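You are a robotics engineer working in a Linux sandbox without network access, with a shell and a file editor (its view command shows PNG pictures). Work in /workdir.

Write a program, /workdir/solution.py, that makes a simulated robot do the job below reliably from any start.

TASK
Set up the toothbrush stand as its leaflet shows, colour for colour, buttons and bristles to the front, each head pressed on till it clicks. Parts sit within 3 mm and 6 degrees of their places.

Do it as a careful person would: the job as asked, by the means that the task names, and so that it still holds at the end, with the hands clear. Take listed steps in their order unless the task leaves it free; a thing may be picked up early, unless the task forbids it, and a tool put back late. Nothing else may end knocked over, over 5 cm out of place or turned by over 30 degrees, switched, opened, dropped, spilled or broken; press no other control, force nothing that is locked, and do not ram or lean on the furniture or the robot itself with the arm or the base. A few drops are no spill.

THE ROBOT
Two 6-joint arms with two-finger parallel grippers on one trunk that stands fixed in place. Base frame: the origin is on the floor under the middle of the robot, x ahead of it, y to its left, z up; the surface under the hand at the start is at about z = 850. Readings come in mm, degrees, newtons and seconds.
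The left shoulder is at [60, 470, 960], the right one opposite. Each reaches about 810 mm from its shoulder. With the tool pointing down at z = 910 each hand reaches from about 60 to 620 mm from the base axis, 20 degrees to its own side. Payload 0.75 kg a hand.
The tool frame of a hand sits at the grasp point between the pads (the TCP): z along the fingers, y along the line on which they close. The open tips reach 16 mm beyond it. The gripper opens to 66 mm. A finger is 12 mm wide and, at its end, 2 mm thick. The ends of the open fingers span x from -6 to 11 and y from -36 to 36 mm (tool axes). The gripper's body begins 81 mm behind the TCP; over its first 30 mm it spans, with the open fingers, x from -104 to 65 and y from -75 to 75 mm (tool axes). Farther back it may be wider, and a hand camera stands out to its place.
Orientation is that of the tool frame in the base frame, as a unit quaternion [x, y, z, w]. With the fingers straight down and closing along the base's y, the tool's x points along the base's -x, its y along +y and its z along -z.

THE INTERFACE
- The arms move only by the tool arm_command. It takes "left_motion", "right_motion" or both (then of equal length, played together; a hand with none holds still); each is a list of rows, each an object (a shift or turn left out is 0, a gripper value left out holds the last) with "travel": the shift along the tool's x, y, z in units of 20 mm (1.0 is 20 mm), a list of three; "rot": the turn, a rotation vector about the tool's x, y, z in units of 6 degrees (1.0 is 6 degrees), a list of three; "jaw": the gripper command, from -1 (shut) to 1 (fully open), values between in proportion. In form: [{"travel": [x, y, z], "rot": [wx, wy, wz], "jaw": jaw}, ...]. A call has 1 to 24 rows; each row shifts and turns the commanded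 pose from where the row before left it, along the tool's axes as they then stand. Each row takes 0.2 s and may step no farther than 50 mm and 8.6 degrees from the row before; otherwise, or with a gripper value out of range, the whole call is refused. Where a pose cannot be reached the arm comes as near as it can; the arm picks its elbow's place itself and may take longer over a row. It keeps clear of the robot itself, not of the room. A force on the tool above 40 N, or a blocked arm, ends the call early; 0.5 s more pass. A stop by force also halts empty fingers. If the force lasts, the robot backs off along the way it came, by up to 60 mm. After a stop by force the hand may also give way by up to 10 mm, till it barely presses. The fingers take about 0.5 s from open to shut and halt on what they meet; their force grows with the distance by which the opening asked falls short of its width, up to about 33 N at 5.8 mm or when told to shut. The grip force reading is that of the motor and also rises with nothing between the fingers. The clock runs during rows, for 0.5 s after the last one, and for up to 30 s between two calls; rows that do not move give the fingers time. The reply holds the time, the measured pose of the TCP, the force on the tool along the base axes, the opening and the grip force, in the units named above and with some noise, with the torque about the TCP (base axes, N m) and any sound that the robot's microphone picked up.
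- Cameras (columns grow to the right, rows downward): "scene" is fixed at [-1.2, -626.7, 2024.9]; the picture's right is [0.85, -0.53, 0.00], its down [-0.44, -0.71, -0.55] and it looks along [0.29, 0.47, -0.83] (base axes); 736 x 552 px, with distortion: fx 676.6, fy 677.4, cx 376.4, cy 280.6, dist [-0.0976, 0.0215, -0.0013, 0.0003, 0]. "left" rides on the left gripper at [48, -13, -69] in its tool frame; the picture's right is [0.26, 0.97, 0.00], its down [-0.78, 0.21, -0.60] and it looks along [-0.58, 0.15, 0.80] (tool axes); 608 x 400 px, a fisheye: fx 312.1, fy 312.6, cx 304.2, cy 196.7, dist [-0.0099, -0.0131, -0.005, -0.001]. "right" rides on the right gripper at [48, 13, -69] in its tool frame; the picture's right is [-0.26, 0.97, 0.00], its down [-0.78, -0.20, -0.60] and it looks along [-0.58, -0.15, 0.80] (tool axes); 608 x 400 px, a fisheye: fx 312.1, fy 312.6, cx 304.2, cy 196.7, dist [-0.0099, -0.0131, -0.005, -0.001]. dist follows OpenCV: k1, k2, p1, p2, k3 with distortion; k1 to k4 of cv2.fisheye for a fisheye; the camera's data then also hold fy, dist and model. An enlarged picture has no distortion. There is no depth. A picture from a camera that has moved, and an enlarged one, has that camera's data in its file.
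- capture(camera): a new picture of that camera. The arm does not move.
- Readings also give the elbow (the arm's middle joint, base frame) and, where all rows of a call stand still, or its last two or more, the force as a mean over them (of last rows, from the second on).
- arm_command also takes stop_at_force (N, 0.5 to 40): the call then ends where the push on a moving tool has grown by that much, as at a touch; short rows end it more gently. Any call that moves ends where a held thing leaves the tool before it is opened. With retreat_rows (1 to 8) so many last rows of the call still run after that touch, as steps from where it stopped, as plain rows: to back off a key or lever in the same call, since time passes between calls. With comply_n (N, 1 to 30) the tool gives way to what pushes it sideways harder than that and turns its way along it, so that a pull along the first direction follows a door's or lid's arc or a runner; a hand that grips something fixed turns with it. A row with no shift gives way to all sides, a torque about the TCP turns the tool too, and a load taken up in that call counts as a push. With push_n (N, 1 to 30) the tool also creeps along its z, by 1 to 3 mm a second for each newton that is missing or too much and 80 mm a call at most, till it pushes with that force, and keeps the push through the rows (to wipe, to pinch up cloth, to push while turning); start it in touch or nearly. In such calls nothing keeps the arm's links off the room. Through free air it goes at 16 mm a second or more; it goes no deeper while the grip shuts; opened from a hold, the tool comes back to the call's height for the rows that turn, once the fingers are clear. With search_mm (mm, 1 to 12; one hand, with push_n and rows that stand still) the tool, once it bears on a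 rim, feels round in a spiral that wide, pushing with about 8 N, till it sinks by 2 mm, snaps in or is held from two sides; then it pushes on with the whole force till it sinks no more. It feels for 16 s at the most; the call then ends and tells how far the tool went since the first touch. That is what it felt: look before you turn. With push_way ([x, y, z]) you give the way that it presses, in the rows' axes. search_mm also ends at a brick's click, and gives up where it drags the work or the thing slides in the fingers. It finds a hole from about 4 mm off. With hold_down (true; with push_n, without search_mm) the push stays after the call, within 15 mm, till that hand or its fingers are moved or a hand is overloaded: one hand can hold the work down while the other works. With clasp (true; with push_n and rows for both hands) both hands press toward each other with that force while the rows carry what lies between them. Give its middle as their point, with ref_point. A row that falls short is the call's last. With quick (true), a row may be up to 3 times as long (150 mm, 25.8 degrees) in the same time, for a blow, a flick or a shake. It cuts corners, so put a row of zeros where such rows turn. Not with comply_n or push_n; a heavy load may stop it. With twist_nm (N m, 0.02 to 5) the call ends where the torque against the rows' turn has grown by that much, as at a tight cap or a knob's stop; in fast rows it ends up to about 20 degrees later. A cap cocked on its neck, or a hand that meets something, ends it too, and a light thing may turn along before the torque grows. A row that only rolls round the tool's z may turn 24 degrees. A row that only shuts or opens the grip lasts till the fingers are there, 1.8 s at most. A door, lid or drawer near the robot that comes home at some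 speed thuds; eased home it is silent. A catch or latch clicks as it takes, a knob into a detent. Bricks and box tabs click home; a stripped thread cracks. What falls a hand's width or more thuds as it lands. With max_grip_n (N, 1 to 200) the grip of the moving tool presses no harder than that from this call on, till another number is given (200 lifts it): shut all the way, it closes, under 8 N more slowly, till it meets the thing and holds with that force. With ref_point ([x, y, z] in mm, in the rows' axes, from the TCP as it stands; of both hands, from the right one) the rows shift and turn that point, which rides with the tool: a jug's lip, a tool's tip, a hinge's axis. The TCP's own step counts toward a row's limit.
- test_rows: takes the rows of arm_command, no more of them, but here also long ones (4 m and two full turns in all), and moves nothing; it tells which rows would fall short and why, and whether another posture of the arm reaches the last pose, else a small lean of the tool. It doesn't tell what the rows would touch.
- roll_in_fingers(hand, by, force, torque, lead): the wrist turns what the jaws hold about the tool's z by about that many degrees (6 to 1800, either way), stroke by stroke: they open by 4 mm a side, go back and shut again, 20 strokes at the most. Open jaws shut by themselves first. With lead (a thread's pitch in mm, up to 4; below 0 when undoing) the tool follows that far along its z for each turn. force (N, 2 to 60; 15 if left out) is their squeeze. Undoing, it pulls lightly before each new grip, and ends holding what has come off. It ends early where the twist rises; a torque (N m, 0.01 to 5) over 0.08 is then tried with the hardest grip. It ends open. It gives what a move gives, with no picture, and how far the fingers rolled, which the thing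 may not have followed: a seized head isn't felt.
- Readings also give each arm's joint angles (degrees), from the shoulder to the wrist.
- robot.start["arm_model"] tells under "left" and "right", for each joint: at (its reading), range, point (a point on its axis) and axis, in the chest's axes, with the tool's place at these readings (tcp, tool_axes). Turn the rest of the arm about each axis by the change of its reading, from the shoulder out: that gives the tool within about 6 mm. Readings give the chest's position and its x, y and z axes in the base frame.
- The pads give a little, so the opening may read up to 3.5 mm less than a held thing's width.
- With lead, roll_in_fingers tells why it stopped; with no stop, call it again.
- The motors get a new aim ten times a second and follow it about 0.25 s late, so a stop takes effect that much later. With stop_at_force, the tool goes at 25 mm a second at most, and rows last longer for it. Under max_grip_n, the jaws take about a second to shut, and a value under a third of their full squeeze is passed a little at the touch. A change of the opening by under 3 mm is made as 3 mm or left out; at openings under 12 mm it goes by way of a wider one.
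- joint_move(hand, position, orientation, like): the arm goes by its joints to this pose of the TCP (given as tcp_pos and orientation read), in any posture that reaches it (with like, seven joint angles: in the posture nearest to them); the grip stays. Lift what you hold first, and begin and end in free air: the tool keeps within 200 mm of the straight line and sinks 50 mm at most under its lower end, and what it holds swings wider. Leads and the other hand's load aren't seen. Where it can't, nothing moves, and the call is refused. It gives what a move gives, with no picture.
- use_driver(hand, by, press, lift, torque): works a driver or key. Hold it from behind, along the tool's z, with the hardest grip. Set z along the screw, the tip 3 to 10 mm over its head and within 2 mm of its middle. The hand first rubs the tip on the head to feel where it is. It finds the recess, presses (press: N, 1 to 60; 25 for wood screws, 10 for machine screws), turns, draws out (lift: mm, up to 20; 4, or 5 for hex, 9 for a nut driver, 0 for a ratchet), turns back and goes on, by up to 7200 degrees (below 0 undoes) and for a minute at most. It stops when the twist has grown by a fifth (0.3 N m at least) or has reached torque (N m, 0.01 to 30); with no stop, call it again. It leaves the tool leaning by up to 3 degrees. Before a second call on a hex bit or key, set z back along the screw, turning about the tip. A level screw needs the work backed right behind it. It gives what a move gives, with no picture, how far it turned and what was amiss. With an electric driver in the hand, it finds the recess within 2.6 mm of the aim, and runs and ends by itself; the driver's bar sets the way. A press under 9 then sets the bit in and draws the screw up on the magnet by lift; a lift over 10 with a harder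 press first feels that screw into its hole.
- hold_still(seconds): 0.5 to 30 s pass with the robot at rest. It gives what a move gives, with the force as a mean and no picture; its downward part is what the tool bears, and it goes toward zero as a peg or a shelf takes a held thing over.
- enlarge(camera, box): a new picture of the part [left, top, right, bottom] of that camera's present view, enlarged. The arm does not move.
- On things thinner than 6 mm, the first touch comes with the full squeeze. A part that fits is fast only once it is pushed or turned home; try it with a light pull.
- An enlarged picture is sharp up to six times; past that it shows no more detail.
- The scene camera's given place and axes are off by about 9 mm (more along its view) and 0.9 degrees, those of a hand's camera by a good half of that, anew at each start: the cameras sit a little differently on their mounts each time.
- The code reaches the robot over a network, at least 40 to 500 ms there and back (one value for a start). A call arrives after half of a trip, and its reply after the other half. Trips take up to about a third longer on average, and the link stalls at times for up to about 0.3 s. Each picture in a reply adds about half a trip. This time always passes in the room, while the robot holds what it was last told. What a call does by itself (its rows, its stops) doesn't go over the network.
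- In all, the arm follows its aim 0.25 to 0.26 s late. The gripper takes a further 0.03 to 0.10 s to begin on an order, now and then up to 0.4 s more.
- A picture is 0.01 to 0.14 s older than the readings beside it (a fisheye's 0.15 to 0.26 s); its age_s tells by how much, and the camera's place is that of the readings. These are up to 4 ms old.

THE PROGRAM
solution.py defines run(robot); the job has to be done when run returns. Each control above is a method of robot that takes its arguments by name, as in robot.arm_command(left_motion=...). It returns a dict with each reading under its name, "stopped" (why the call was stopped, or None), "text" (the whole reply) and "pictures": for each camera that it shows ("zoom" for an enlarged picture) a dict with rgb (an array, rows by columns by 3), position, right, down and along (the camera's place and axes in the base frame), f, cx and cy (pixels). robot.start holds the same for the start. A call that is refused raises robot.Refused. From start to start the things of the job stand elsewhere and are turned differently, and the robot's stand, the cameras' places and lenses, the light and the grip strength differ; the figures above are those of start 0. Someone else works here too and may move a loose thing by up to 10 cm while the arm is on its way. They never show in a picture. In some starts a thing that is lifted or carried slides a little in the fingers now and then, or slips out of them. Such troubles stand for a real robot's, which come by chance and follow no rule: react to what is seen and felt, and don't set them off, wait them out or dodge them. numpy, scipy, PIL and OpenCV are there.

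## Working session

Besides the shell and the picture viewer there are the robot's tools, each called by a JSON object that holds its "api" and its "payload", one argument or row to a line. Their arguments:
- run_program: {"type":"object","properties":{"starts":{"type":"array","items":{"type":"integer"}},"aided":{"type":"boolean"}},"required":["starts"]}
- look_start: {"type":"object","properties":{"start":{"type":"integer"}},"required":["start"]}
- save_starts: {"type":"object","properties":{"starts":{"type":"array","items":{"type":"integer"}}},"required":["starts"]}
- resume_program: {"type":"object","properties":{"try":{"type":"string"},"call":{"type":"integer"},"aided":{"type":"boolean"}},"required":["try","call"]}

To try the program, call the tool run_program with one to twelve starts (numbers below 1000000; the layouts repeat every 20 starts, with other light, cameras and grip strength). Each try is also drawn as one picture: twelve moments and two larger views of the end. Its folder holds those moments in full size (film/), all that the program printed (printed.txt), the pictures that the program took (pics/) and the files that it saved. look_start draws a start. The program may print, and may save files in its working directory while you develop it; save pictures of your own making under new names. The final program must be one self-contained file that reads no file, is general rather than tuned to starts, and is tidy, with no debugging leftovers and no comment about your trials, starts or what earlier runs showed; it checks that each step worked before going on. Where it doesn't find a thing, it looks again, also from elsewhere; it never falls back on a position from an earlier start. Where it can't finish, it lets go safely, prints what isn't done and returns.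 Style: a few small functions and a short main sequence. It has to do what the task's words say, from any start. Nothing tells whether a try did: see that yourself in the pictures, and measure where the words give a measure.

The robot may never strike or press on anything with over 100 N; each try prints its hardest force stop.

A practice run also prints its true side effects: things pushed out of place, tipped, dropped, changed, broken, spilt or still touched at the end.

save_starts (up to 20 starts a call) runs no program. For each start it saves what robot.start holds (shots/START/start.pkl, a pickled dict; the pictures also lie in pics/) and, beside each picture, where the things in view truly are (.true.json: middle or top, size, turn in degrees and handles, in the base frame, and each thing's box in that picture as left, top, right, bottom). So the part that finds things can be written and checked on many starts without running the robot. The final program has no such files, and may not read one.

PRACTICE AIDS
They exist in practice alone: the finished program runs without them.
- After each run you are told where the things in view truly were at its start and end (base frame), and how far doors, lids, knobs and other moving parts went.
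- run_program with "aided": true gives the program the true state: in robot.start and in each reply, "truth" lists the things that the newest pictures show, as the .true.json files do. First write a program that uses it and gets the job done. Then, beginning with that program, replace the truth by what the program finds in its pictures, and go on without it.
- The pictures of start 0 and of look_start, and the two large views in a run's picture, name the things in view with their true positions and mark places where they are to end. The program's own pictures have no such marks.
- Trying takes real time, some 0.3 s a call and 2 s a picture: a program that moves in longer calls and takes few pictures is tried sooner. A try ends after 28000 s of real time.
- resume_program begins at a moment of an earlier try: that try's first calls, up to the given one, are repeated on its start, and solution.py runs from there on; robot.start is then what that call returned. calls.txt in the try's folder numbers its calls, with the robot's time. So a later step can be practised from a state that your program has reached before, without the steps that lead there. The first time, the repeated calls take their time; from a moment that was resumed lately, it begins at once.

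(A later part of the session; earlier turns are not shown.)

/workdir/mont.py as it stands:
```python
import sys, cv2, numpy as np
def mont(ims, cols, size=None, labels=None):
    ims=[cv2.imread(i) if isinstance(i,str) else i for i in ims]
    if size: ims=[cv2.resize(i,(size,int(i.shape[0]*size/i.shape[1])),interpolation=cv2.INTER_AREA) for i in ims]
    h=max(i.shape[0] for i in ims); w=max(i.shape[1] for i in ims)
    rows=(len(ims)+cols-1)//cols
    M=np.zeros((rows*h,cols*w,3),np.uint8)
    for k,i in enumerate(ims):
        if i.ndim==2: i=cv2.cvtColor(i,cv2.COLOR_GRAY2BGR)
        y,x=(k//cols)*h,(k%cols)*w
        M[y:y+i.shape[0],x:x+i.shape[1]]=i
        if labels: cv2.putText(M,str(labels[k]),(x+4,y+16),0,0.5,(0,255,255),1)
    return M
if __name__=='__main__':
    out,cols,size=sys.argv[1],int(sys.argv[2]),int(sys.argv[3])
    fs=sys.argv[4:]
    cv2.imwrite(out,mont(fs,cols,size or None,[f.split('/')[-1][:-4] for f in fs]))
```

```bash
cd /workdir; f(){ awk -F'[][]' -v a=$2 -v b=$3 '$2>=a && $2<=b' runs/043_start$1/log.txt | sed -E 's/(base|bar|tube|cove|head|cup|blueR|yellR|greeR|whitH|blacH|pinkH) [0-9.]+\/[0-9.]+\/s[0-9.]+\/z[0-9]+ ?//g; s/\/[0-9.]+\/s[0-9.]+\/z/z/g' | cut -c1-170 | grep -vE "TRUE| go "; }; f 40 1120 1165 | grep -vE "view|slid" ; f 52 1225 1290 | grep -vE "slid"; f 55 955 998 | grep -vE "view|slid"
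```

```text
[1128] grip 17.2 18
[1130]   spy floss [492, -336, 911] y88 t1 d32
[1130] held [-0.   0.8 -0.1 -0.1  1.5 -2. ]
[1134]   spy floss [289, -77, 932] y92 t2 d330
[1139] lower [ 5.8 -2.9 13.7] [ 3.7 -2.6 10.9] [ 2.1 -1.3  8.5]
[1140]   spy floss [281, -84, 915] y91 t1 d20
[1141] rel [ 1.1  3.1 18.7  2.2 -1.   1.3]
[1148] lower [ 1.2 -1.4  6.6] [ 1.3 -1.6  3.4] [-0.8  0.2  1.1] [-0.2  0.4  0.8] [0.7 0.9 0.5] [1.9 1.5 0.3] [2.4 1.8 0.3]
[1148] AGAIN
[1151]   spy floss [287, -80, 932] y90 t3 d18
[1156] lower [ 3.3 -2.2 11.9] [ 3.  -2.1  9.3] [ 1.8 -0.6  6.1]
[1157]   spy floss [281, -82, 913] y91 t1 d20
[1158] rel [-0.6  1.5 17.  -0.6 -0.8 -0.8]
[1162] lower [ 0.8 -0.1  2.8] [-0.2 -0.1  0.9] [-0.1  0.1 -3.1] [-0.  -0.2 -5.9]
[1164] lower [ 0.2 -0.  -7.8] [ -0.   -0.  -11.1]
[1164] down [ 0.  -0.   0.3 -0.6 -0.8 -0.8] [ 1.  -0.9  3.2]
[1165]   spy floss [280, -83, 896] y91 t1 d17
[1228] view 370 r flos .97z1
[1235]   spy floss [441, -347, 880] y102 t8 d6
[1235] view 371 r flos .12z0
[1235] LOST the floss has moved
[1240]   spy floss [438, -349, 879] y102 t0 d4
[1240] view 372 r flos 1.00z2
[1240] plan floss right 0.5 (((0, 38, 50, 180), (1, 38, 50, 180)), 0)
[1244] view 373 r flos .75z2 
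[1250] view 374 r flos .95z1 
[1256] grip 17.1 18
[1258]   spy floss [438, -349, 914] y102 t1 d35
[1258] view 375 r flos .97z2
[1258] held [ 1.1  0.9 -0.4  0.6  0.3 -2.6]
[1262]   spy floss [302, -48, 927] y103 t2 d331
[1262] view 376 r flos .88z3 
[1263] view 377 l flos .73z1 
[1265] lower [ 4.6 -5.8  6.5]
[1266]   spy floss [299, -55, 914] y102 t2 d15
[1266] view 378 r flos .88z4
[1267] view 379 l flos .59z2
[1267] rel [ 3.8  8.8 16.   1.  -2.6 -3.8]
[1272] lower [ 1.6 -3.   1.7] [ 1.4 -0.9  0.8] [ 1.  -0.6  0. ] [ 1.2 -0.2 -0.1] [ 1.5  0.1 -0.1]
[1272] AGAIN
[1275]   spy floss [299, -52, 927] y106 t2 d14
[1275] view 380 r flos .93z2 
[1276] view 381 l flos .84z1 
[1279] lower [ 4.2 -3.8 10.4] [ 4.2 -4.   8.8]
[1280]   spy floss [297, -54, 917] y105 t1 d10
[1280] view 382 r flos .87z2
[1281] view 383 l flos .61z2
[1281] rel [ 1.9  8.6 17.9  2.7  0.4  1.3]
[1287] lower [ 1.2 -3.6  0.9] [ 0.5 -1.4 -0.3] [ 0.6 -0.3 -0.9] [ 0.5 -0.  -1.7] [ 0.9  0.6 -1.5] [ 1.6  0.6 -1.6]
[1287] AGAIN
[1290]   spy floss [297, -52, 932] y104 t2 d16
[1290] view 384 r flos .84z3 
[964] grip 17.1 18
[966]   spy floss [486, -515, 911] y86 t1 d32
[966] held [-0.5  1.9  1.2  0.3  1.6 -3.3]
[970]   spy floss [290, -161, 932] y94 t2 d405
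[974] lower [ 4.6 -1.4 11.6] [ 2.9 -0.9  8.1]
[975]   spy floss [282, -165, 914] y94 t2 d20
[976] rel [ 0.4  1.7 18.  -1.  -1.4  0.3]
[982] lower [ 1.3 -1.4  4.7] [ 0.6 -1.6  1.1] [ 1.2 -1.5  0. ] [ 2.6 -0.6  0.2] [ 2.8 -0.2  0.1] [ 2.8  0.2 -0.1]
[982] AGAIN
[985]   spy floss [288, -163, 933] y94 t1 d20
[989] lower [ 5.7 -2.2 11.6] [ 3.  -1.1  7.7]
[990]   spy floss [282, -164, 914] y92 t0 d21
[991] rel [-0.3  4.2 16.6  2.2  0.4  0.3]
[997] lower [ 1.7 -0.8  2.7] [ 0.5  0.6 -0. ] [-0.3  0.6 -1. ] [ 1.1  1.6 -1.2] [ 2.   1.9 -1.2] [ 2.6  2.4 -1.3]
[997] AGAIN
```

```bash
cd /workdir; d=runs/043_start52/ov; n=$(awk -F'[][]' '$2>=990 && $2<=991' runs/043_start55/log.txt | grep -o "view [0-9]*" | cut -d' ' -f2); set -- $n; python mont.py tmp/m.png 2 560 $d/382.jpg $d/383.jpg runs/043_start55/ov/$1.jpg runs/043_start55/ov/$2.jpg; awk -F'[][]' '$2>=1226 && $2<=1236' runs/043_start52/log.txt | grep -E " go |plan" | cut -c1-150
```

```text
[1227]   go [ 434. -298.  938.] miss [-5.4 -3.3  0.2] dq [-0.52 -1.28  0.9   2.07 -0.44 -2.26] F [ 0.  0. -1.] w 31.5 
[1229]   go [ 438. -314.  923.] miss [-4.9  4.1  4.7] dq [ 0.36 -1.25 -0.02  1.7   0.03 -1.9 ] F [-0.  5.  7.] w 31.5 
[1230]   go [ 438. -314.  923.] miss [-3.6  3.7  4.3] dq [ 0.32 -1.13  0.03  1.31 -0.15 -1.31] F [1. 5. 6.] w 31.7 
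[1231]   go [ 438. -314.  923.] miss [-2.5  3.3  4.3] dq [ 0.32 -1.    0.05  0.86 -0.16 -1.38] F [-3.  2.  8.] w 31.7 
[1232]   go [ 438. -314.  923.] miss [-1.5  2.9  4.1] dq [ 0.33 -0.65 -0.14  0.42  0.13 -1.03] F [-3.  1.  8.] w 31.7 
[1233]   go [ 438. -314.  923.] miss [-1.   2.6  4. ] dq [ 0.3  -0.59 -0.14  0.26  0.11 -0.6 ] F [-0.  4. 10.] w 31.7 
[1234]   go [ 438. -314.  923.] miss [0.  2.1 3.7] dq [ 0.23 -0.45 -0.17  0.    0.07 -0.44] F [ 1.  5. 12.] w 31.7 
```

View /workdir/tmp/m.png

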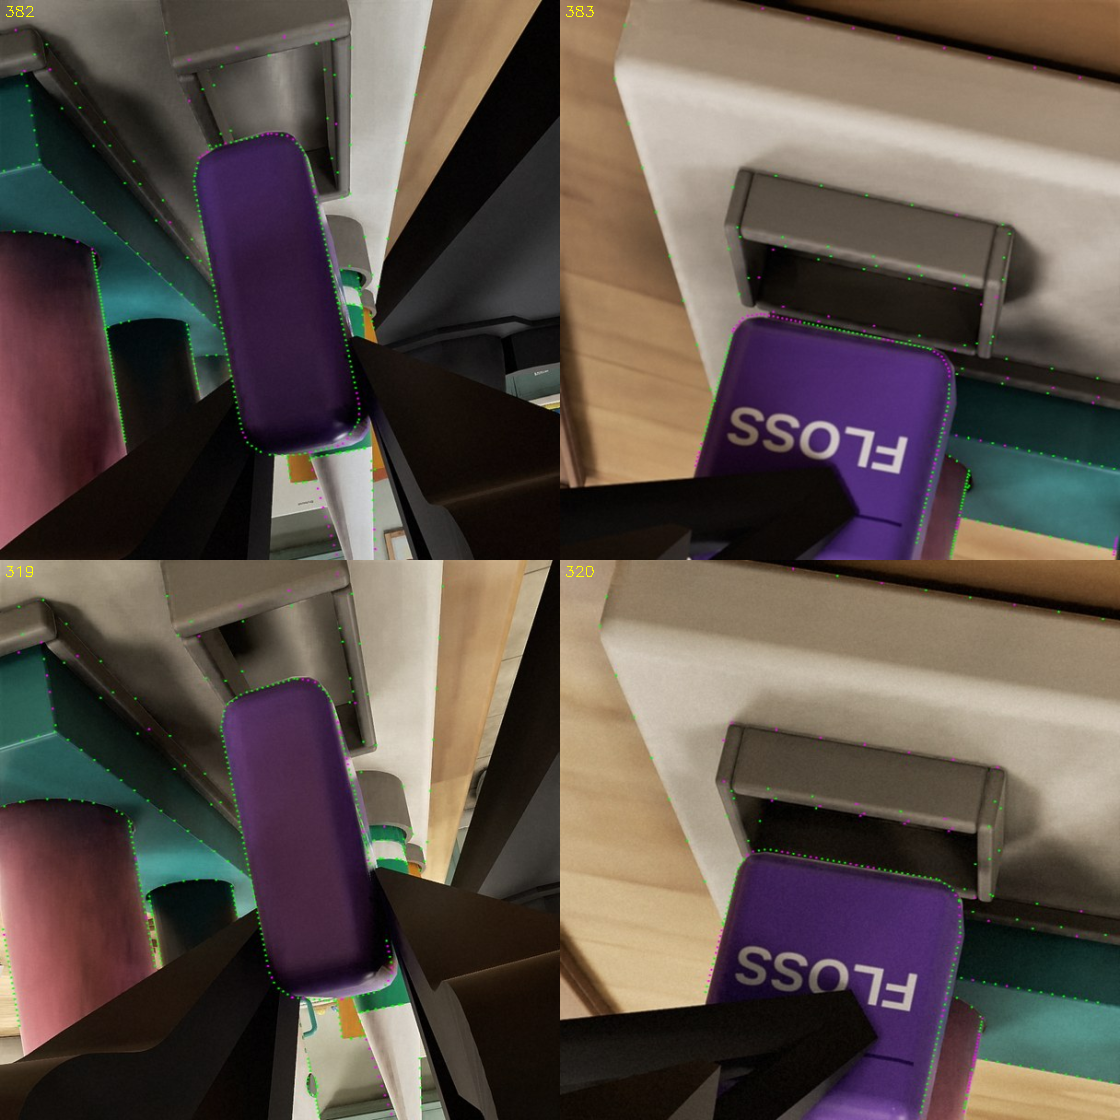

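```bash
cd /workdir; wc -l src/*; cat src/_head.txt; cat src/a_geo.py src/b_solid.py src/c_parts.py
```

```text
      0 src/__pycache__
      5 src/_head.txt
     94 src/a_geo.py
    122 src/b_solid.py
     82 src/c_parts.py
    264 src/d_see.py
     93 src/e_arm.py
    325 src/f_world.py
    147 src/g_plan.py
     91 src/h_survey.py
    100 src/i_base.py
    330 src/j_pick.py
    160 src/k_main.py
   1813 total
"""Set up the toothbrush stand as its leaflet shows.

The hands' cameras fit models of the parts to their pictures; one Kalman filter holds the parts' poses and the arms' errors.
The base is turned to face the robot, then each part is gripped by one hand and lowered into its seat while the other watches.
"""
import contextlib
import functools
import itertools

import cv2
import numpy as np
from scipy.linalg import block_diag
from scipy.spatial import ConvexHull
from scipy.spatial.transform import Rotation

DEG = np.pi / 180
UP = np.array([0.0, 0.0, 1.0])
TABLE, TRAY = 850.0, 855.0


# ---------------------------------------------------------------- poses

def rot(vector):
    return cv2.Rodrigues(np.asarray(vector, float))[0]


def ry(a):
    c, s = np.cos(a), np.sin(a)
    return np.array([[c, 0, s], [0, 1, 0], [-s, 0, c]])


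def rz(a):
    c, s = np.cos(a), np.sin(a)
    return np.array([[c, -s, 0], [s, c, 0], [0, 0, 1]])


def rotvec(T):
    return Rotation.from_matrix(T[:3, :3]).as_rotvec()


def pose(R=np.eye(3), p=(0, 0, 0)):
    T = np.eye(4)
    T[:3, :3], T[:3, 3] = R, p
    return T


def shift(x=0.0, y=0.0, z=0.0):
    return pose(p=(x, y, z))


def inv(T):
    return pose(T[:3, :3].T, -T[:3, :3].T @ T[:3, 3])


def apply(T, points):
    return np.asarray(points, float) @ T[:3, :3].T + T[:3, 3]


def nudged(T, d):
    """T shifted by d[:3] and turned by d[3:], both in its own axes."""
    return T @ pose(rot(d[3:]), d[:3])


def offset(A, B):
    """The nudge that takes A to B."""
    D = inv(A) @ B
    return np.r_[D[:3, 3], rotvec(D)]


def adjoint(T):
    """The matrix that restates a nudge of the frame T in the axes that T is given in."""
    R = T[:3, :3]
    return np.block([[R, np.cross(T[:3, 3], R.T).T], [np.zeros((3, 3)), R]])


def doubt(mm, degrees):
    return np.r_[np.broadcast_to(mm, 3), np.broadcast_to(degrees, 3) * DEG]


def root(cov):
    values, vectors = np.linalg.eigh(cov)
    return vectors * np.sqrt(values.clip(1e-14))


def norm(v):
    return np.linalg.norm(v, axis=-1)


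def wrap(angle, period=2 * np.pi):
    return (angle + period / 2) % period - period / 2


def heading(v):
    return np.arctan2(v[1], v[0])


def lean(T):
    return np.arccos(np.clip(T[2, 2], -1, 1))

from a_geo import *  # DEV

# ---------------------------------------------------------------- solids

TONES = {  # log brightness, red against green, blue against yellow
    "teal": (4.72, -0.46, 0.17), "white": (5.22, 0.07, -0.13), "cream": (5.35, 0.05, -0.11), "grey": (4.95, 0.08, -0.15),
    "steel": (4.9, 0.1, -0.18), "black": (3.98, 0.13, -0.18), "yellow": (4.98, 0.19, -0.89), "pink": (5.0, 0.38, -0.17),
    "green": (4.58, -0.39, -0.35), "blue": (4.5, -0.24, 0.48), "slate": (4.8, -0.21, 0.14), "orange": (4.85, 0.39, -0.97),
    "mint": (4.45, -0.52, -0.04), "purple": (4.62, 0.32, 0.27), "button": (4.7, 0.04, -0.06), "bristle": (4.9, -0.28, 0.3)}


class Solid:
    """The convex hull of some points, less any convex hollows. One without a colour only blocks and hides."""

    def __init__(self, points, colour="", holes=(), creases=True):
        self.points, self.colour = np.array(points, float), colour
        self.holes = [Solid(h, colour) for h in holes]
        hull = ConvexHull(self.points)
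        faces = hull.equations
        self.planes = np.unique(faces.round(6), axis=0)
        self.middle = (self.points.min(0) + self.points.max(0)) / 2
        self.radius = norm(self.points - self.middle).max()
        a, b = np.repeat(np.arange(len(faces)), 3), hull.neighbors.ravel()
        bend = (faces[a, :3] * faces[b, :3]).sum(1)
        real = (a < b) & (bend < 0.999999)
        self.ends = hull.simplices[:, [[1, 2], [2, 0], [0, 1]]].reshape(-1, 2)[real]
        self.sides = np.stack([faces[a[real]], faces[b[real]]], 1)
        self.sharp = (bend[real] < 0.6) & creases
        self.round = len(self.points) > 8 and np.allclose(np.cov(self.points[:, :2].T), self.points[:, 0] @ self.points[:, 0] / (len(self.points) - 1) * np.eye(2))
        self.facets, self.normals = self.points[hull.simplices], faces[:, :3]

    def skin(self, count):
        """Points spread over the surface, with their normals."""
        a, b, c = self.facets.transpose(1, 0, 2)
        area = np.cumsum(norm(np.cross(b - a, c - a)))
        i = np.searchsorted(area, (np.arange(count) + 0.5) / count * area[-1])
        mix = np.random.default_rng(0).dirichlet((1, 1, 1), count)
        return np.einsum("nk,nkj->nj", mix, self.facets[i]), self.normals[i]

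    def span(self, starts, rays, grow):
        """The stretch of each ray that lies in the hull."""
        gap = starts @ self.planes[:, :3].T + self.planes[:, 3] - grow
        rate = rays @ self.planes[:, :3].T + 1e-12
        t = -gap / rate
        return np.where(rate < 0, t, 0).max(1).clip(0), np.where(rate > 0, t, 1).min(1).clip(None, 1)

    def hides(self, starts, rays, grow):
        t = (((self.middle - starts) * rays).sum(1) / (rays * rays).sum(1)).clip(0, 1)
        hit = norm(starts + t[:, None] * rays - self.middle) < self.radius + grow
        if hit.any():
            starts, rays = starts[hit], rays[hit]
            enter, leave = self.span(starts, rays, grow)
            solid = leave > enter
            for hole in self.holes:
                first, last = hole.span(starts, rays, 0.05 - min(grow, 0))
                solid &= (first > enter) | (last < leave)
            hit[hit] = solid
        return hit

    def distance(self, points):
        gap = (points @ self.planes[:, :3].T + self.planes[:, 3]).max(-1)
        for hole in self.holes:
            walls = hole.planes[hole.planes[:, 2] < 0.9]
            gap = np.maximum(gap, 0.01 - (points @ walls[:, :3].T + walls[:, 3]).max(-1))
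        return gap


class Shape:
    """A rigid thing made of solids."""

    def __init__(self, *solids):
        self.solids = solids
        self.points = np.vstack([s.points for s in solids])
        self.low, self.high = self.points.min(0), self.points.max(0)
        self.middle = (self.low + self.high) / 2
        self.radius = norm(self.points - self.middle).max()
        parts = [(s, 1) for s in solids] + [(h, -1) for s in solids for h in s.holes]
        self.ends = np.vstack([s.points[s.ends] for s, _ in parts])
        self.sides = np.vstack([s.sides for s, _ in parts])
        self.sharp = np.hstack([s.sharp for s, _ in parts])
        self.outer = np.hstack([np.full(len(s.ends), sign > 0) for s, sign in parts])
        self.round = np.hstack([np.full(len(s.ends), s.round) for s, _ in parts])
        self.painted = np.hstack([np.full(len(s.ends), s.colour != "") for s, _ in parts])
        self.tones = np.vstack([np.tile(TONES.get(s.colour, (0, 0, 0)), (len(s.ends), 1)) for s, _ in parts])

    def paint(self):
        """Points on the open surface, with their normals and tones."""
        parts = []
        for solid in filter(lambda s: s.colour, self.solids):
            points, normals = solid.skin(200)
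            free = np.flatnonzero(self.distance(points) > -0.005)
            free = free[solid.distance(points[free]) < 0.005]
            free = free[np.linspace(0, len(free) - 1, 40 if solid is self.solids[0] else 10).astype(int)]
            parts.append((points[free], normals[free], np.tile(TONES[solid.colour], (len(free), 1))))
        return [np.vstack(p) for p in zip(*parts)]

    def hides(self, points, eye, grow=-0.12):
        hidden = np.zeros(len(points), bool)
        for solid in self.solids:
            hidden |= solid.hides(points, eye - points, grow)
        return hidden

    def distance(self, points):
        return np.min([s.distance(points) for s in self.solids], 0)


def lathe(*profile, at=(0, 0), n=36):
    """Points of a turned body; the profile lists (radius, height)."""
    a = np.arange(n) * 2 * np.pi / n
    return np.vstack([np.c_[at[0] + r * np.cos(a), at[1] + r * np.sin(a), np.full(n, z)] for r, z in profile])


def block(x, y, z0, z1, at=(0, 0), fillet=0.0):
    """Points of a box with half sizes x and y."""
    signs = np.array(list(itertools.product((-1, 1), repeat=3)))
    corners = signs * (np.array([x, y, (z1 - z0) / 2]) - fillet) + (*at, (z0 + z1) / 2)
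    if not fillet:
        return corners
    arc = np.array([v for v in itertools.product(range(4), repeat=3) if sum(v) == 3])
    return (corners[:, None] + fillet * signs[:, None] * arc / norm(arc)[:, None]).reshape(-1, 3)

from b_solid import *  # DEV

# ---------------------------------------------------------------- the kit (mm; z up from the foot, front towards -y)

def turned(colour, *profile, **options):
    return Solid(lathe(*profile, **options), colour, creases=False)


def sleeve(colour, inner, outer, z0, z1, at=(0, 0)):
    return Solid(lathe((outer, z0), (outer, z1), at=at), colour, [lathe((inner, z0), (inner, z1), at=at)])


def fence(x, y, wall, z1, at):
    return Solid(block(x + wall, y + wall, DECK, z1, at), "grey", [block(x, y, DECK, z1, at)])


def oval(x, y, z):
    return lathe((1, z)) * (x, y, 1)


def handle_shape(colour):
    button = [(x, -y, z) for x, z, _ in lathe((5.05, 0), at=(0, 98), n=20) for y in (np.sqrt(14 ** 2 - x ** 2), 14.7)]
    return Shape(Solid(lathe((13, 0), (13.9, 0.9), (13.9, 123.5), (11, 136)), colour),
                 turned(colour, (6.45, 136), (6.45, 144.1), (5.55, 145)),
                 turned("steel", (2.15, 145), (2.15, 164.3), (1.55, 164.9), n=16),
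                 Solid(button, "button", creases=False))


def finger(side, rear):
    """The end of a finger, or all of it, when the jaws are shut."""
    sections = [(16.5, -2.6, 7.2, 0, 1.6), (-30, -19.4, 16.1, 4.6, 22.5)]
    if rear:
        sections = [(-27, -18.8, 16, 4, 21.7), (-45, -27, 27, 5.5, 26), (-55, -30, 28, 6, 26), (-78, -24, 21, 6, 26)]
    return np.array([(x, side * y, z) for z, x0, x1, y0, y1 in sections for x in (x0, x1) for y in (y0, y1)])


@functools.lru_cache(8)
def jaws_shape(width):
    return Shape(*[Solid(finger(side, rear) + (0, side * width / 2, 0), "" if rear else "black", creases=False)
                   for side in (1, -1) for rear in (False, True)])


BOXES = [((-38, -76, -100), (20, 76, -71), 12), ((10, -25, -108), (34, 25, -86), 10), ((30, -22, -92), (65, 22, -69), 9),
         ((-104, -22, -140), (-40, 22, -90), 14), ((-38, -40, -135), (20, 40, -100), 16), ((-32, -32, -225), (32, 32, -135), 24)]
PALM = Shape(*[Solid(list(itertools.product(*zip(low, high)))) for low, high, _ in BOXES])
DECK = 22.0
ROW, CUP_AT, TUBE_AT, FLOSS_AT = (0, 27.9), (-78, -28.9), (0, -30), (75, -30)
BASE = Shape(Solid(block(120, 60, 1.8, DECK, fillet=4.3), "cream", creases=False),
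             fence(96.05, 23.1, 2.75, 26.3, ROW), fence(22.1, 10.1, 2.65, 33.4, FLOSS_AT),
             sleeve("grey", 25, 28, DECK, 29.7, CUP_AT), sleeve("grey", 16.6, 19.8, DECK, 37.5, TUBE_AT),
             *[turned("grey", (3.95, DECK), (3.95, 28.5), (3.15, 29.3), at=(x, ROW[1]), n=20) for x in (-65, 0, 65)])
BAR = Shape(Solid(block(95, 22, 0, 18), "teal", [lathe((14.45, 0), (14.45, 18), at=(x, 0)) for x in (-65, 0, 65)]))
HEAD = Shape(turned("white", (7.65, 0), (7.65, 20.9), (4.05, 36)), turned("white", (3.65, 36), (3.65, 57), n=20),
             Solid(block(6.1, 3.1, 54.8, 76, (0, 0.55), 2.5), "white", creases=False),
             Solid(block(4.8, 4.5, 57.1, 74.3, (0, -6.5)), "white", creases=False),
             Solid(block(1.6, 4.6, 56.9, 74.5, (0, -6.6)), "bristle", creases=False))
BLUE_TUFTS = np.array([(x, y, z) for x in (-1.2, 0, 1.2)
                       for y, z in [(-11.25, z) for z in np.linspace(58.8, 73.3, 5)] + [(y, 74.55) for y in (-4, -7, -10)]])
COVER = Shape(Solid(block(10.3, 10.3, 0, 23.7), "slate", creases=False))
CUP = Shape(Solid(lathe((24, 0), (28, 80), n=48), "orange", [lathe((21.3, 3), (25.2, 80), n=48)]))
TUBE = Shape(turned("mint", (16, 0), (16, 19.1)), Solid(oval(15.4, 15.4, 19.1).tolist() + oval(15.4, 15.4, 24.9).tolist(), "white"),
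             Solid(np.vstack([oval(15.4, 15.4, 24.9), oval(19.7, 9.8, 69.2)]), "mint"),
             Solid(np.vstack([oval(19.7, 9.8, 69.2), oval(23.6, 0.8, 124)]), "white"))
FLOSS = Shape(Solid(block(20.9, 9, 0, 48, fillet=4.9), "purple", creases=False))
COLLAR = Shape(Solid(lathe((19, 0), (19, 19), n=12)))
LEAFLET = Shape(Solid([(x, y, z) for x, z in ((0, 0), (0, 10), (110, 330), (200, 330), (200, 0)) for y in (-240, 240)]))


class Kind:
    """A sort of part: its shape, the turn after which it looks the same (0 if any), how many turns a search tries,
    and how well its edges and colours have to show for a find."""

    def __init__(self, shape, period, tries, edges, colour, level=TABLE + 4):
        self.shape, self.period, self.tries = shape, period * DEG, tries
        self.edges, self.colour, self.level = edges, colour, level


KINDS = {"base": Kind(BASE, 360, 48, 0.62, 0.4, TABLE), "bar": Kind(BAR, 180, 15, 0.72, 0.35),
         "cup": Kind(CUP, 0, 1, 0.7, 0.25), "tube": Kind(TUBE, 180, 6, 0.68, 0.3), "floss": Kind(FLOSS, 180, 6, 0.7, 0.45),
         "cover": Kind(COVER, 90, 3, 0.76, 0.48), "head": Kind(HEAD, 360, 6, 0.67, 0.55),
         **{f"{c} handle": Kind(handle_shape(c), 360, 1, 0.55, 0.6) for c in ("white", "black", "pink")},
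         **{f"{c} ring": Kind(Shape(sleeve(c, 6.75, 11, 0, 8.8)), 0, 1, 0.68, 0.16, TABLE + 10) for c in ("blue", "yellow", "green")}}wc: src/__pycache__: Is a directory
```

```bash
cd /workdir; cat src/d_see.py src/e_arm.py
```

```text
from c_parts import *  # DEV

# ---------------------------------------------------------------- pictures

OPPONENTS = np.float32([[0.3, 0.9, -0.45], [0.5, -0.9, -0.45], [0.2, 0, 0.9]])


def likeness(tones, wanted):
    return 1 / (1 + ((((tones - wanted) / (0.3, 0.09, 0.09)) ** 2).sum(-1) / 6) ** 2)


class Picture:
    """A picture with its lens, and the edges in it."""

    def __init__(self, data):
        self.rgb = data["rgb"]
        self.place = pose(np.array([data["right"], data["down"], data["along"]]).T, data["position"])
        self.place[:3, :3] = rot(rotvec(self.place))
        self.fisheye, self.dist = data.get("model") == "fisheye", data.get("dist")
        self.focal = np.array([data["f"], data.get("fy", data["f"])])
        self.centre = np.array([data["cx"], data["cy"]])
        self.size = np.array(self.rgb.shape[1::-1])
        self.light = self.rgb.astype(np.float32) + 30
        self.tones = np.log(self.light) @ OPPONENTS
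        self.smooth = cv2.GaussianBlur(self.tones, (0, 0), 0.7)
        self.cache = {}

    def project(self, points):
        """Pixels of points given in the camera's axes."""
        xy, z = points[..., :2], points[..., 2:]
        if not self.fisheye:
            return self.centre + self.focal * xy / np.maximum(z, 1e-3)
        r = norm(xy)[..., None] + 1e-9
        t = np.arctan2(r, z)
        return self.centre + self.focal * xy / r * t * np.polyval([*self.dist[::-1], 1], np.minimum(t, 1.2) ** 2)

    def holds(self, pixels, margin=3):
        inside = ((pixels > margin) & (pixels < self.size - 1 - margin)).all(-1)
        if self.fisheye:
            inside &= norm((pixels - self.centre) / self.focal) < 0.97
        return inside

    def tones_at(self, pixels):
        u, v = np.moveaxis((pixels + 0.5).clip(0, self.size - 1).astype(int), -1, 0)
        return self.smooth[v, u]

    def match(self, pixels, tones):
        return likeness(self.tones_at(pixels), tones)

    def edge_maps(self, level):
        """Edge strength across each of eight directions, spread over 2 ** level pixels."""
        if level not in self.cache:
            step = 2 ** max(level - 1, 0)
            tones = self.tones if level < 2 else cv2.GaussianBlur(self.tones, (0, 0), step / 3)[::step, ::step]
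            gx, gy = (cv2.Sobel(tones, -1, i, 1 - i, scale=1 / 8) for i in (1, 0))
            xx, xy, yy = (cv2.transform(a * b, np.ones((1, 3))) for a, b in ((gx, gx), (gx, gy), (gy, gy)))
            maps = []
            for a in np.arange(8) * np.pi / 8:
                c, s = np.float32([np.cos(a), np.sin(a)])
                across = c * c * xx + 2 * c * s * xy + s * s * yy
                strength = across / (xx + yy + 0.03 ** 2) * (across / (xx + yy + 1e-9)) ** 2
                if level:
                    strength = cv2.dilate(strength, np.ones((3, 3), np.uint8))
                maps.append(cv2.GaussianBlur(strength, (0, 0), 1.0 if level else 0.7))
            self.cache[level] = np.array(maps), step
        return self.cache[level]

    def profiles(self, pixels, normals, reach):
        """The light along each normal, in half-pixel steps."""
        steps = np.arange(-2 * reach, 2 * reach + 1) / 2
        light = 0
        for side in (-1.5, 0, 1.5):
            at = (pixels + side * normals[:, ::-1] * (1, -1))[:, None] + steps[:, None] * normals[:, None]
            light = light + cv2.remap(self.light, at.astype(np.float32), None, cv2.INTER_CUBIC, borderMode=cv2.BORDER_REPLICATE) / 3
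        return steps, light.clip(20)


class Outline:
    """Points on the edges of a shape that a picture should show, with the shape at T in the camera's axes."""

    def __init__(self, shape, T, picture, screens=(), count=500):
        eye = inv(T)[:3, 3]
        facing = shape.sides[..., :3] @ eye + shape.sides[..., 3] > 0
        rim = (facing[:, 0] != facing[:, 1]) & shape.outer
        edges = np.flatnonzero((rim | shape.sharp & (facing[:, 0] | ~shape.outer)) & shape.painted)
        a, b = shape.ends[edges, 0], shape.ends[edges, 1]
        pieces = np.ceil(norm(b - a) / 8).astype(int)
        part = np.arange(pieces.sum()) - np.repeat(np.cumsum(pieces) - pieces, pieces)
        edges, way = np.repeat(edges, pieces), np.repeat((b - a) / pieces[:, None], pieces, 0)
        a = np.repeat(a, pieces, 0) + way * part[:, None]
        ua, ub = picture.project(apply(T, a)), picture.project(apply(T, a + way))
        near = picture.holds(ua, -20) & picture.holds(ub, -20) | picture.holds((ua + ub) / 2)
        length = norm(ub - ua) * near
        run = np.cumsum(length)
        self.spacing = max(run[-1] / count, 1.5)
        at = np.arange(self.spacing / 2, run[-1], self.spacing)
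        i = np.searchsorted(run, at)
        points = a[i] + way[i] * (1 - (run[i] - at) / length[i])[:, None]
        bare = ~shape.hides(points, eye)
        seen = bare & in_sight(points, T, picture, screens)
        self.share = seen.sum() / max(bare.sum(), 1) * (norm(way) @ near) / norm(way).sum()
        self.picture, self.points, self.edge = picture, points[seen], edges[i[seen]]
        self.way = way[i[seen]] / norm(way[i[seen]])[:, None]
        self.out = shape.sides[self.edge, :, :3].sum(1)
        self.rim, self.tones, self.round = rim[self.edge], shape.tones[self.edge], shape.round[self.edge]
        self.place(T)

    def place(self, T):
        """Pixels, outward normals and how the pixels move with a nudge of the shape."""
        near = self.picture.project(apply(T, self.points[:, None] + 0.01 * np.eye(4, 3, -1)))
        self.pixels, slope = near[:, 0], (near[:, 1:] - near[:, :1]).transpose(0, 2, 1) / 0.01
        self.motion = np.concatenate([slope, np.cross(self.points[:, None], slope)], 2)
        self.motion[self.round, :, 5] = 0
        along, out = (np.einsum("nij,nj->ni", slope, v) for v in (self.way, self.out))
        normals = along[:, ::-1] * (1, -1) / (norm(along)[:, None] + 1e-9)
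        self.normals = normals * np.where((normals * out).sum(1) < 0, -1, 1)[:, None]
        self.rate = np.einsum("ni,nij->nj", self.normals, self.motion)

    def scores(self, nudges, level):
        """How well the outline lies on edges, with its own colours inside, after each nudge."""
        maps, step = self.picture.edge_maps(level)
        some = slice(None, None, len(self.points) // 100 + 1)
        at = self.pixels[some] + np.tensordot(nudges, self.motion[some], (1, 2))
        u, v = np.moveaxis((at / step + 0.5).clip(0, np.array(maps.shape[:0:-1]) - 1).astype(int), -1, 0)
        way = np.round(heading(self.normals[some].T) * 8 / np.pi).astype(int) % 8
        inner = at[:, ::3] - (2 + step / 2) * self.normals[some][::3]
        return maps[way, v, u].mean(1) + 0.3 * self.picture.match(inner, self.tones[some][::3]).mean(1)

    def misses(self, sigma):
        """Distance along each normal to the likeliest edge, and the trust in it."""
        steps, light = self.picture.profiles(self.pixels, self.normals, int(np.ceil(2.5 * sigma)) + 2)
        strength = norm((light[:, 2:] - light[:, :-2]) / light.mean(1, keepdims=True) @ OPPONENTS)
        left, mid, right, steps = strength[:, 2:-4], strength[:, 3:-3], strength[:, 4:-2], steps[4:-4]
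        match = likeness(np.log(light[:, :-8]) @ OPPONENTS, self.tones[:, None])
        worth = (mid >= left) * (mid > right) * mid / (mid + 0.06) * np.exp(-0.5 * (steps / sigma) ** 2)
        worth *= np.where(self.rim[:, None], 0.4 + 0.6 * match, 1)
        n, k = np.arange(len(mid)), worth.argmax(1)
        left, mid, right = left[n, k], mid[n, k], right[n, k]
        miss = steps[k] + 0.25 * ((left - right) / (left - 2 * mid + right - 1e-9)).clip(-1, 1)
        return miss, (worth[n, k] > 0) * mid ** 4 / (mid ** 4 + 0.05 ** 4)


def search(shape, T, L, picture, screens):
    """Coarse to fine search for the nudge L z that lays the outline best on the picture's edges."""
    z, spread, rng = np.zeros(6), np.eye(6) * 1.4, np.random.default_rng(0)
    for _ in range(6):
        outline = Outline(shape, nudged(T, L @ z), picture, screens, 250)
        if len(outline.points) < 15:
            break
        reach = np.sqrt(((outline.motion @ L @ spread) ** 2).sum((1, 2)).mean())
        if reach < 1.5:
            break
        level = int(np.clip(np.log2(reach / 2.5) + 0.5, 0, 4))
        steps = np.vstack([np.zeros(6), rng.standard_normal((800, 6)) @ spread.T])
        merit = outline.scores(steps @ L.T, level) - 0.002 * ((z + steps) ** 2).sum(1)
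        best = steps[np.argsort(-merit)[:12]]
        z = z + best[0]
        spread = root(0.5 * (best - best[0]).T @ (best - best[0]) / 11 + 0.08 * spread @ spread.T)
    return z


def in_sight(points, T, picture, screens):
    """Which points of a thing at T lie in the picture and behind none of the screens."""
    seen = picture.holds(picture.project(apply(T, points)))
    for other, S, grow in screens:
        if seen.any():
            seen[seen] = ~other.hides(apply(inv(S) @ T, points[seen]), inv(S)[:3, 3], grow)
    return seen


def colouring(shape, T, picture, screens):
    """How well the picture shows the colours of a shape's faces."""
    (points, normals, tones), eye = shape.paint, inv(T)[:3, 3]
    facing = (((eye - points) * normals).sum(1) / norm(eye - points)).clip(0)
    weights = facing * ~shape.hides(points, eye) * in_sight(points, T, picture, screens)
    return (weights @ picture.match(picture.project(apply(T, points)), tones) + 0.25) / (weights.sum() + 0.5)


class Fit:
    """The pose of a shape near T that best explains a picture; T is doubtful by the covariance cov.

    A seventh unknown lets the outline swell or shrink a little, so that a part's width says little about its distance.
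    """

    def __init__(self, shape, T, cov, picture, screens):
        self.T, self.length, self.share, self.edges, self.colour = T, 0, 0, 0, 0
        self.error = np.diag(doubt(0.12, (0.1, 0.1, 1.5 if shape is HEAD else 0.1)) ** 2)
        L = root(cov + self.error)
        z = search(shape, T, L, picture, screens)
        scale = picture.focal[0] / norm(apply(T, shape.middle))
        for n, sigma in enumerate((2.5, 1.8, 1.3, 1.0, 1.0)):
            if n in (0, 3):
                outline = Outline(shape, nudged(T, L @ z), picture, screens)
                if len(outline.points) < 15:
                    return
            outline.place(nudged(T, L @ z))
            miss, trust = outline.misses(sigma)
            A, step = np.c_[outline.rate @ L, (0.15 + 0.18 * scale) * outline.rim], np.zeros(7)
            unit = min(outline.spacing / 20, 40 / len(miss)) / (0.35 ** 2 + (0.1 * scale) ** 2)
            for _ in range(3):
                weight = unit * trust / (1 + ((miss - A @ step) / (0.7 * sigma + 0.05 * scale)) ** 2) ** 2
                step = np.linalg.solve(A.T @ (weight[:, None] * A) + np.eye(7), A.T @ (weight * miss) - np.r_[z, 0])
            before, z = z, z + step[:6]
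        rate = np.c_[outline.rate, A[:, 6]]
        sums = rate.T @ (weight[:, None] * np.c_[rate, miss + A[:, :6] @ before])
        sums = sums[:6] - np.outer(sums[:6, 6], sums[6]) / (sums[6, 6] + 1)
        self.information, self.pull = sums[:, :6], sums[:, 7]
        self.surprise, self.T, self.length, self.share = norm(z), nudged(T, L @ z), len(miss) * outline.spacing, outline.share
        self.edges = (trust * (np.abs(miss - A @ step) < 0.8 + 0.1 * scale)).mean()
        self.colour = colouring(shape, self.T, picture, screens)


def turn_score(shape, T, picture, screens):
    """How well a picture shows those features of a shape that tell its turn."""
    outline, scale = Outline(shape, T, picture, screens), picture.focal[0] / norm(apply(T, shape.middle))
    miss, trust = outline.misses(1 + 0.3 * scale) if len(outline.points) else np.zeros((2, 0))
    score = (trust * np.exp(-(miss / (0.7 + 0.3 * scale)) ** 2) - 0.3)[~outline.round].sum() * outline.spacing / scale
    if shape is HEAD:
        seen = ~shape.hides(BLUE_TUFTS, inv(T)[:3, 3]) & in_sight(BLUE_TUFTS, T, picture, screens)
        blue = (picture.tones_at(picture.project(apply(T, BLUE_TUFTS))) @ (0, -1, 1) / 0.3).clip(0, 1)
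        score += 2 * (blue - 0.4) @ seen
    return score


def sightings(shape, rests, spots, picture, camera):
    """Scores and poses of a shape in one of its rests, shifted to one of the spots; only where its colour shows."""
    body = shape.solids[0]
    probe = body.middle + lathe((0.37 * np.ptp(body.points, axis=0)[:2].min(), 0), n=5)
    for rest in rests:
        pixels = picture.project(apply(inv(camera), spots[:, None] + apply(rest, probe)))
        tinted = spots[(picture.match(pixels, TONES[body.colour]) * picture.holds(pixels)).mean(1) > 0.3]
        cells, members = np.unique((tinted / 60).round(), axis=0, return_inverse=True)
        for k in range(len(cells)):
            near = tinted[members == k]
            outline = Outline(shape, inv(camera) @ shift(*near.mean(0)) @ rest, picture, count=100)
            if outline.share > 0.5 and len(outline.points) > 15:
                scores = outline.scores(np.c_[(near - near.mean(0)) @ rest[:3, :3], 0 * near], 1)
                yield scores.max(), shift(*near[scores.argmax()]) @ rest


def edge_sightings(shape, rests, spots, picture, camera):
    """The same by edges, for a flat thing; the picture is first redrawn as if it looked straight down."""
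    down, f = pose(np.diag([1.0, -1, -1]), camera[:3, 3]), (camera[2, 3] - TABLE) / 2.2
    v, u = np.mgrid[-190:190, -190:190]
    at = picture.project(apply(inv(camera) @ down, np.dstack([u, v, 0 * u + f]))).astype(np.float32)
    plan = Picture({"rgb": cv2.remap(picture.rgb, at, None, cv2.INTER_LINEAR), "f": f, "cx": 190, "cy": 190,
                    **dict(zip(("right", "down", "along", "position"), down[:3].T))})
    spots = spots[picture.holds(picture.project(apply(inv(camera), spots + TABLE * UP)))]
    below = camera[:3, 3] * (1, 1, 0)
    for rest in rests if len(spots) else []:
        outline = Outline(shape, inv(down) @ shift(*below) @ rest, plan)
        scores = outline.scores(np.c_[(spots - below) @ rest[:3, :3], 0 * spots], 1)
        yield scores.max(), shift(*spots[scores.argmax()]) @ rest


def likeliest(sightings, points, count):
    """The best few poses that put the points in different places."""
    best = []
    for score, T in sorted(sightings, key=lambda s: -s[0]):
        if score < 0.15 or len(best) == count:
            break
        if all(norm(apply(T, points) - apply(other, points)).max() > 20 for other in best):
            best.append(T)
    return best
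from d_see import *  # DEV

# ---------------------------------------------------------------- the arms

UPPER, CROOK, FOREARM, HAND = np.hypot(300, 59.55), np.arctan2(59.55, 300), 300.0, 199.8
LOWEST, HIGHEST = np.array([[-170, -95, 24, -165, 10, -170], [170, 64, 165, 165, 120, 170]]) * DEG
FRICTION = np.array([0.3, 0.62, 0.38, 0.1, 0.05, 0.35]) * DEG  # how far each joint trails its aim
STIFFNESS = np.array([130, 270, 230, 45, 70, 10]) * 1000.0  # N mm per radian
WEIGHTS = np.array([12.5, 9.2, 6.0])  # N, as borne at the elbow, the wrist and the middle of the hand


def aimed(p, azimuth, tilt):
    """The tool at p with level jaws, leaning from straight down towards the azimuth."""
    return pose(rz(azimuth) @ ry(np.pi - tilt), p)


def linkage(shoulder, q):
    """The tool's pose, and a point on each joint's axis with that axis."""
    waist = rz(q[0])
    elbow = shoulder + waist @ ry(q[1] + CROOK)[:, 2] * UPPER
    fore = waist @ ry(q[1] + q[2])
    wrist, rolled = elbow + fore[:, 2] * FOREARM, fore @ rz(q[3])
    R = rolled @ ry(q[4]) @ rz(q[5])
    axes = np.array([UP, waist[:, 1], waist[:, 1], fore[:, 2], rolled[:, 1], R[:, 2]])
    return pose(R, wrist + R[:, 2] * HAND), np.array([shoulder, shoulder, elbow, wrist, wrist, wrist]), axes


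def angles(shoulder, T, flip=1):
    """The joint angles for a pose of the tool; beyond reach the elbow comes out straight."""
    wrist = T[:3, 3] - HAND * T[:3, 2] - shoulder
    d, slope = norm(wrist), np.arctan2(norm(wrist[:2]), wrist[2])
    a, b = (np.arccos(np.clip((u * u + d * d - v * v) / (2 * u * d), -1, 1)) for u, v in ((UPPER, FOREARM), (FOREARM, UPPER)))
    M = (rz(heading(wrist)) @ ry(slope + b)).T @ T[:3, :3]
    return np.array([heading(wrist), slope - a - CROOK, a + b + CROOK, np.arctan2(flip * M[1, 2], flip * M[0, 2]),
                     flip * lean(M), np.arctan2(flip * M[2, 1], -flip * M[2, 0])])


class Motors:
    """One arm as its motors know it: what they read, and what they must be told to get somewhere."""

    def __init__(self, robot, hand):
        self.robot, self.hand, self.side = robot, hand, 1 if hand == "left" else -1
        self.shoulder = np.array([60.0, 470.0 * self.side, 960.0])
        self.bias, self.way = np.zeros(6), np.zeros(6)
        self.note(robot.start)
        self.aim = self.q - self.sag(self.q)

    def note(self, reply):
        reading = {key[len(self.hand) + 1:]: value for key, value in reply.items() if key.startswith(self.hand + "_")}
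        self.read = pose(Rotation.from_quat(reading["orientation"]).as_matrix(), reading["tcp_pos"])
        self.posture = reading["joint angles"]
        self.q = angles(self.shoulder, self.read, np.copysign(1, self.posture[5]))
        self.width, self.force = reading["gripper_width"], np.array(reading["force"])

    def place(self, q):
        return linkage(self.shoulder, q)[0]

    def sag(self, q):
        T, points, axes = linkage(self.shoulder, q)
        arms = np.array([points[2] - points[1], points[3] - points[2], 100 * T[:3, 2]]) * WEIGHTS[:, None]
        moments = np.cross(np.cumsum(arms[::-1], 0)[::-1], -UP)
        return (moments[[0, 0, 1, 2, 2, 2]] * axes).sum(1) / STIFFNESS

    def give(self, q, force, point):
        """How far the aim has to lie beyond q for the tool to push with a force at a point."""
        _, points, axes = linkage(self.shoulder, q)
        return np.cross(axes, point - points) @ force / STIFFNESS

    def aims(self, path, extra=0.0):
        """Aims that make the joints pass along a path against their sag and friction."""
        aims, last = [], self.q
        for q in path:
            self.way = np.clip((q - last) / (0.08 * DEG), -1, 1)
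            aims.append(q - self.sag(q) + self.bias + self.way * FRICTION)
            last = q
        return np.add(aims, extra)

    def rows(self, aims):
        """The rows of arm_command that lead through the aims."""
        rows = []
        for aim in aims:
            A, B = self.place(self.aim), self.place(aim)
            step = offset(A, B)
            n = int(max(norm(step[:3]) / 48, norm(step[3:]) / (8.4 * DEG))) + 1
            for k in range(n):
                travel = rot(step[3:] * k / n).T @ step[:3] / n
                rows.append({"travel": (travel / 20).tolist(), "rot": (step[3:] / n / (6 * DEG)).tolist()})
            self.aim = aim
        return rows

    def learn(self, goal):
        """Take in how far the joints that moved freely came to rest from the goal."""
        self.bias += np.where(np.abs(self.way) > 0.99, 0.4, 0.2) * (goal - self.q).clip(-0.6 * DEG, 0.6 * DEG)
```

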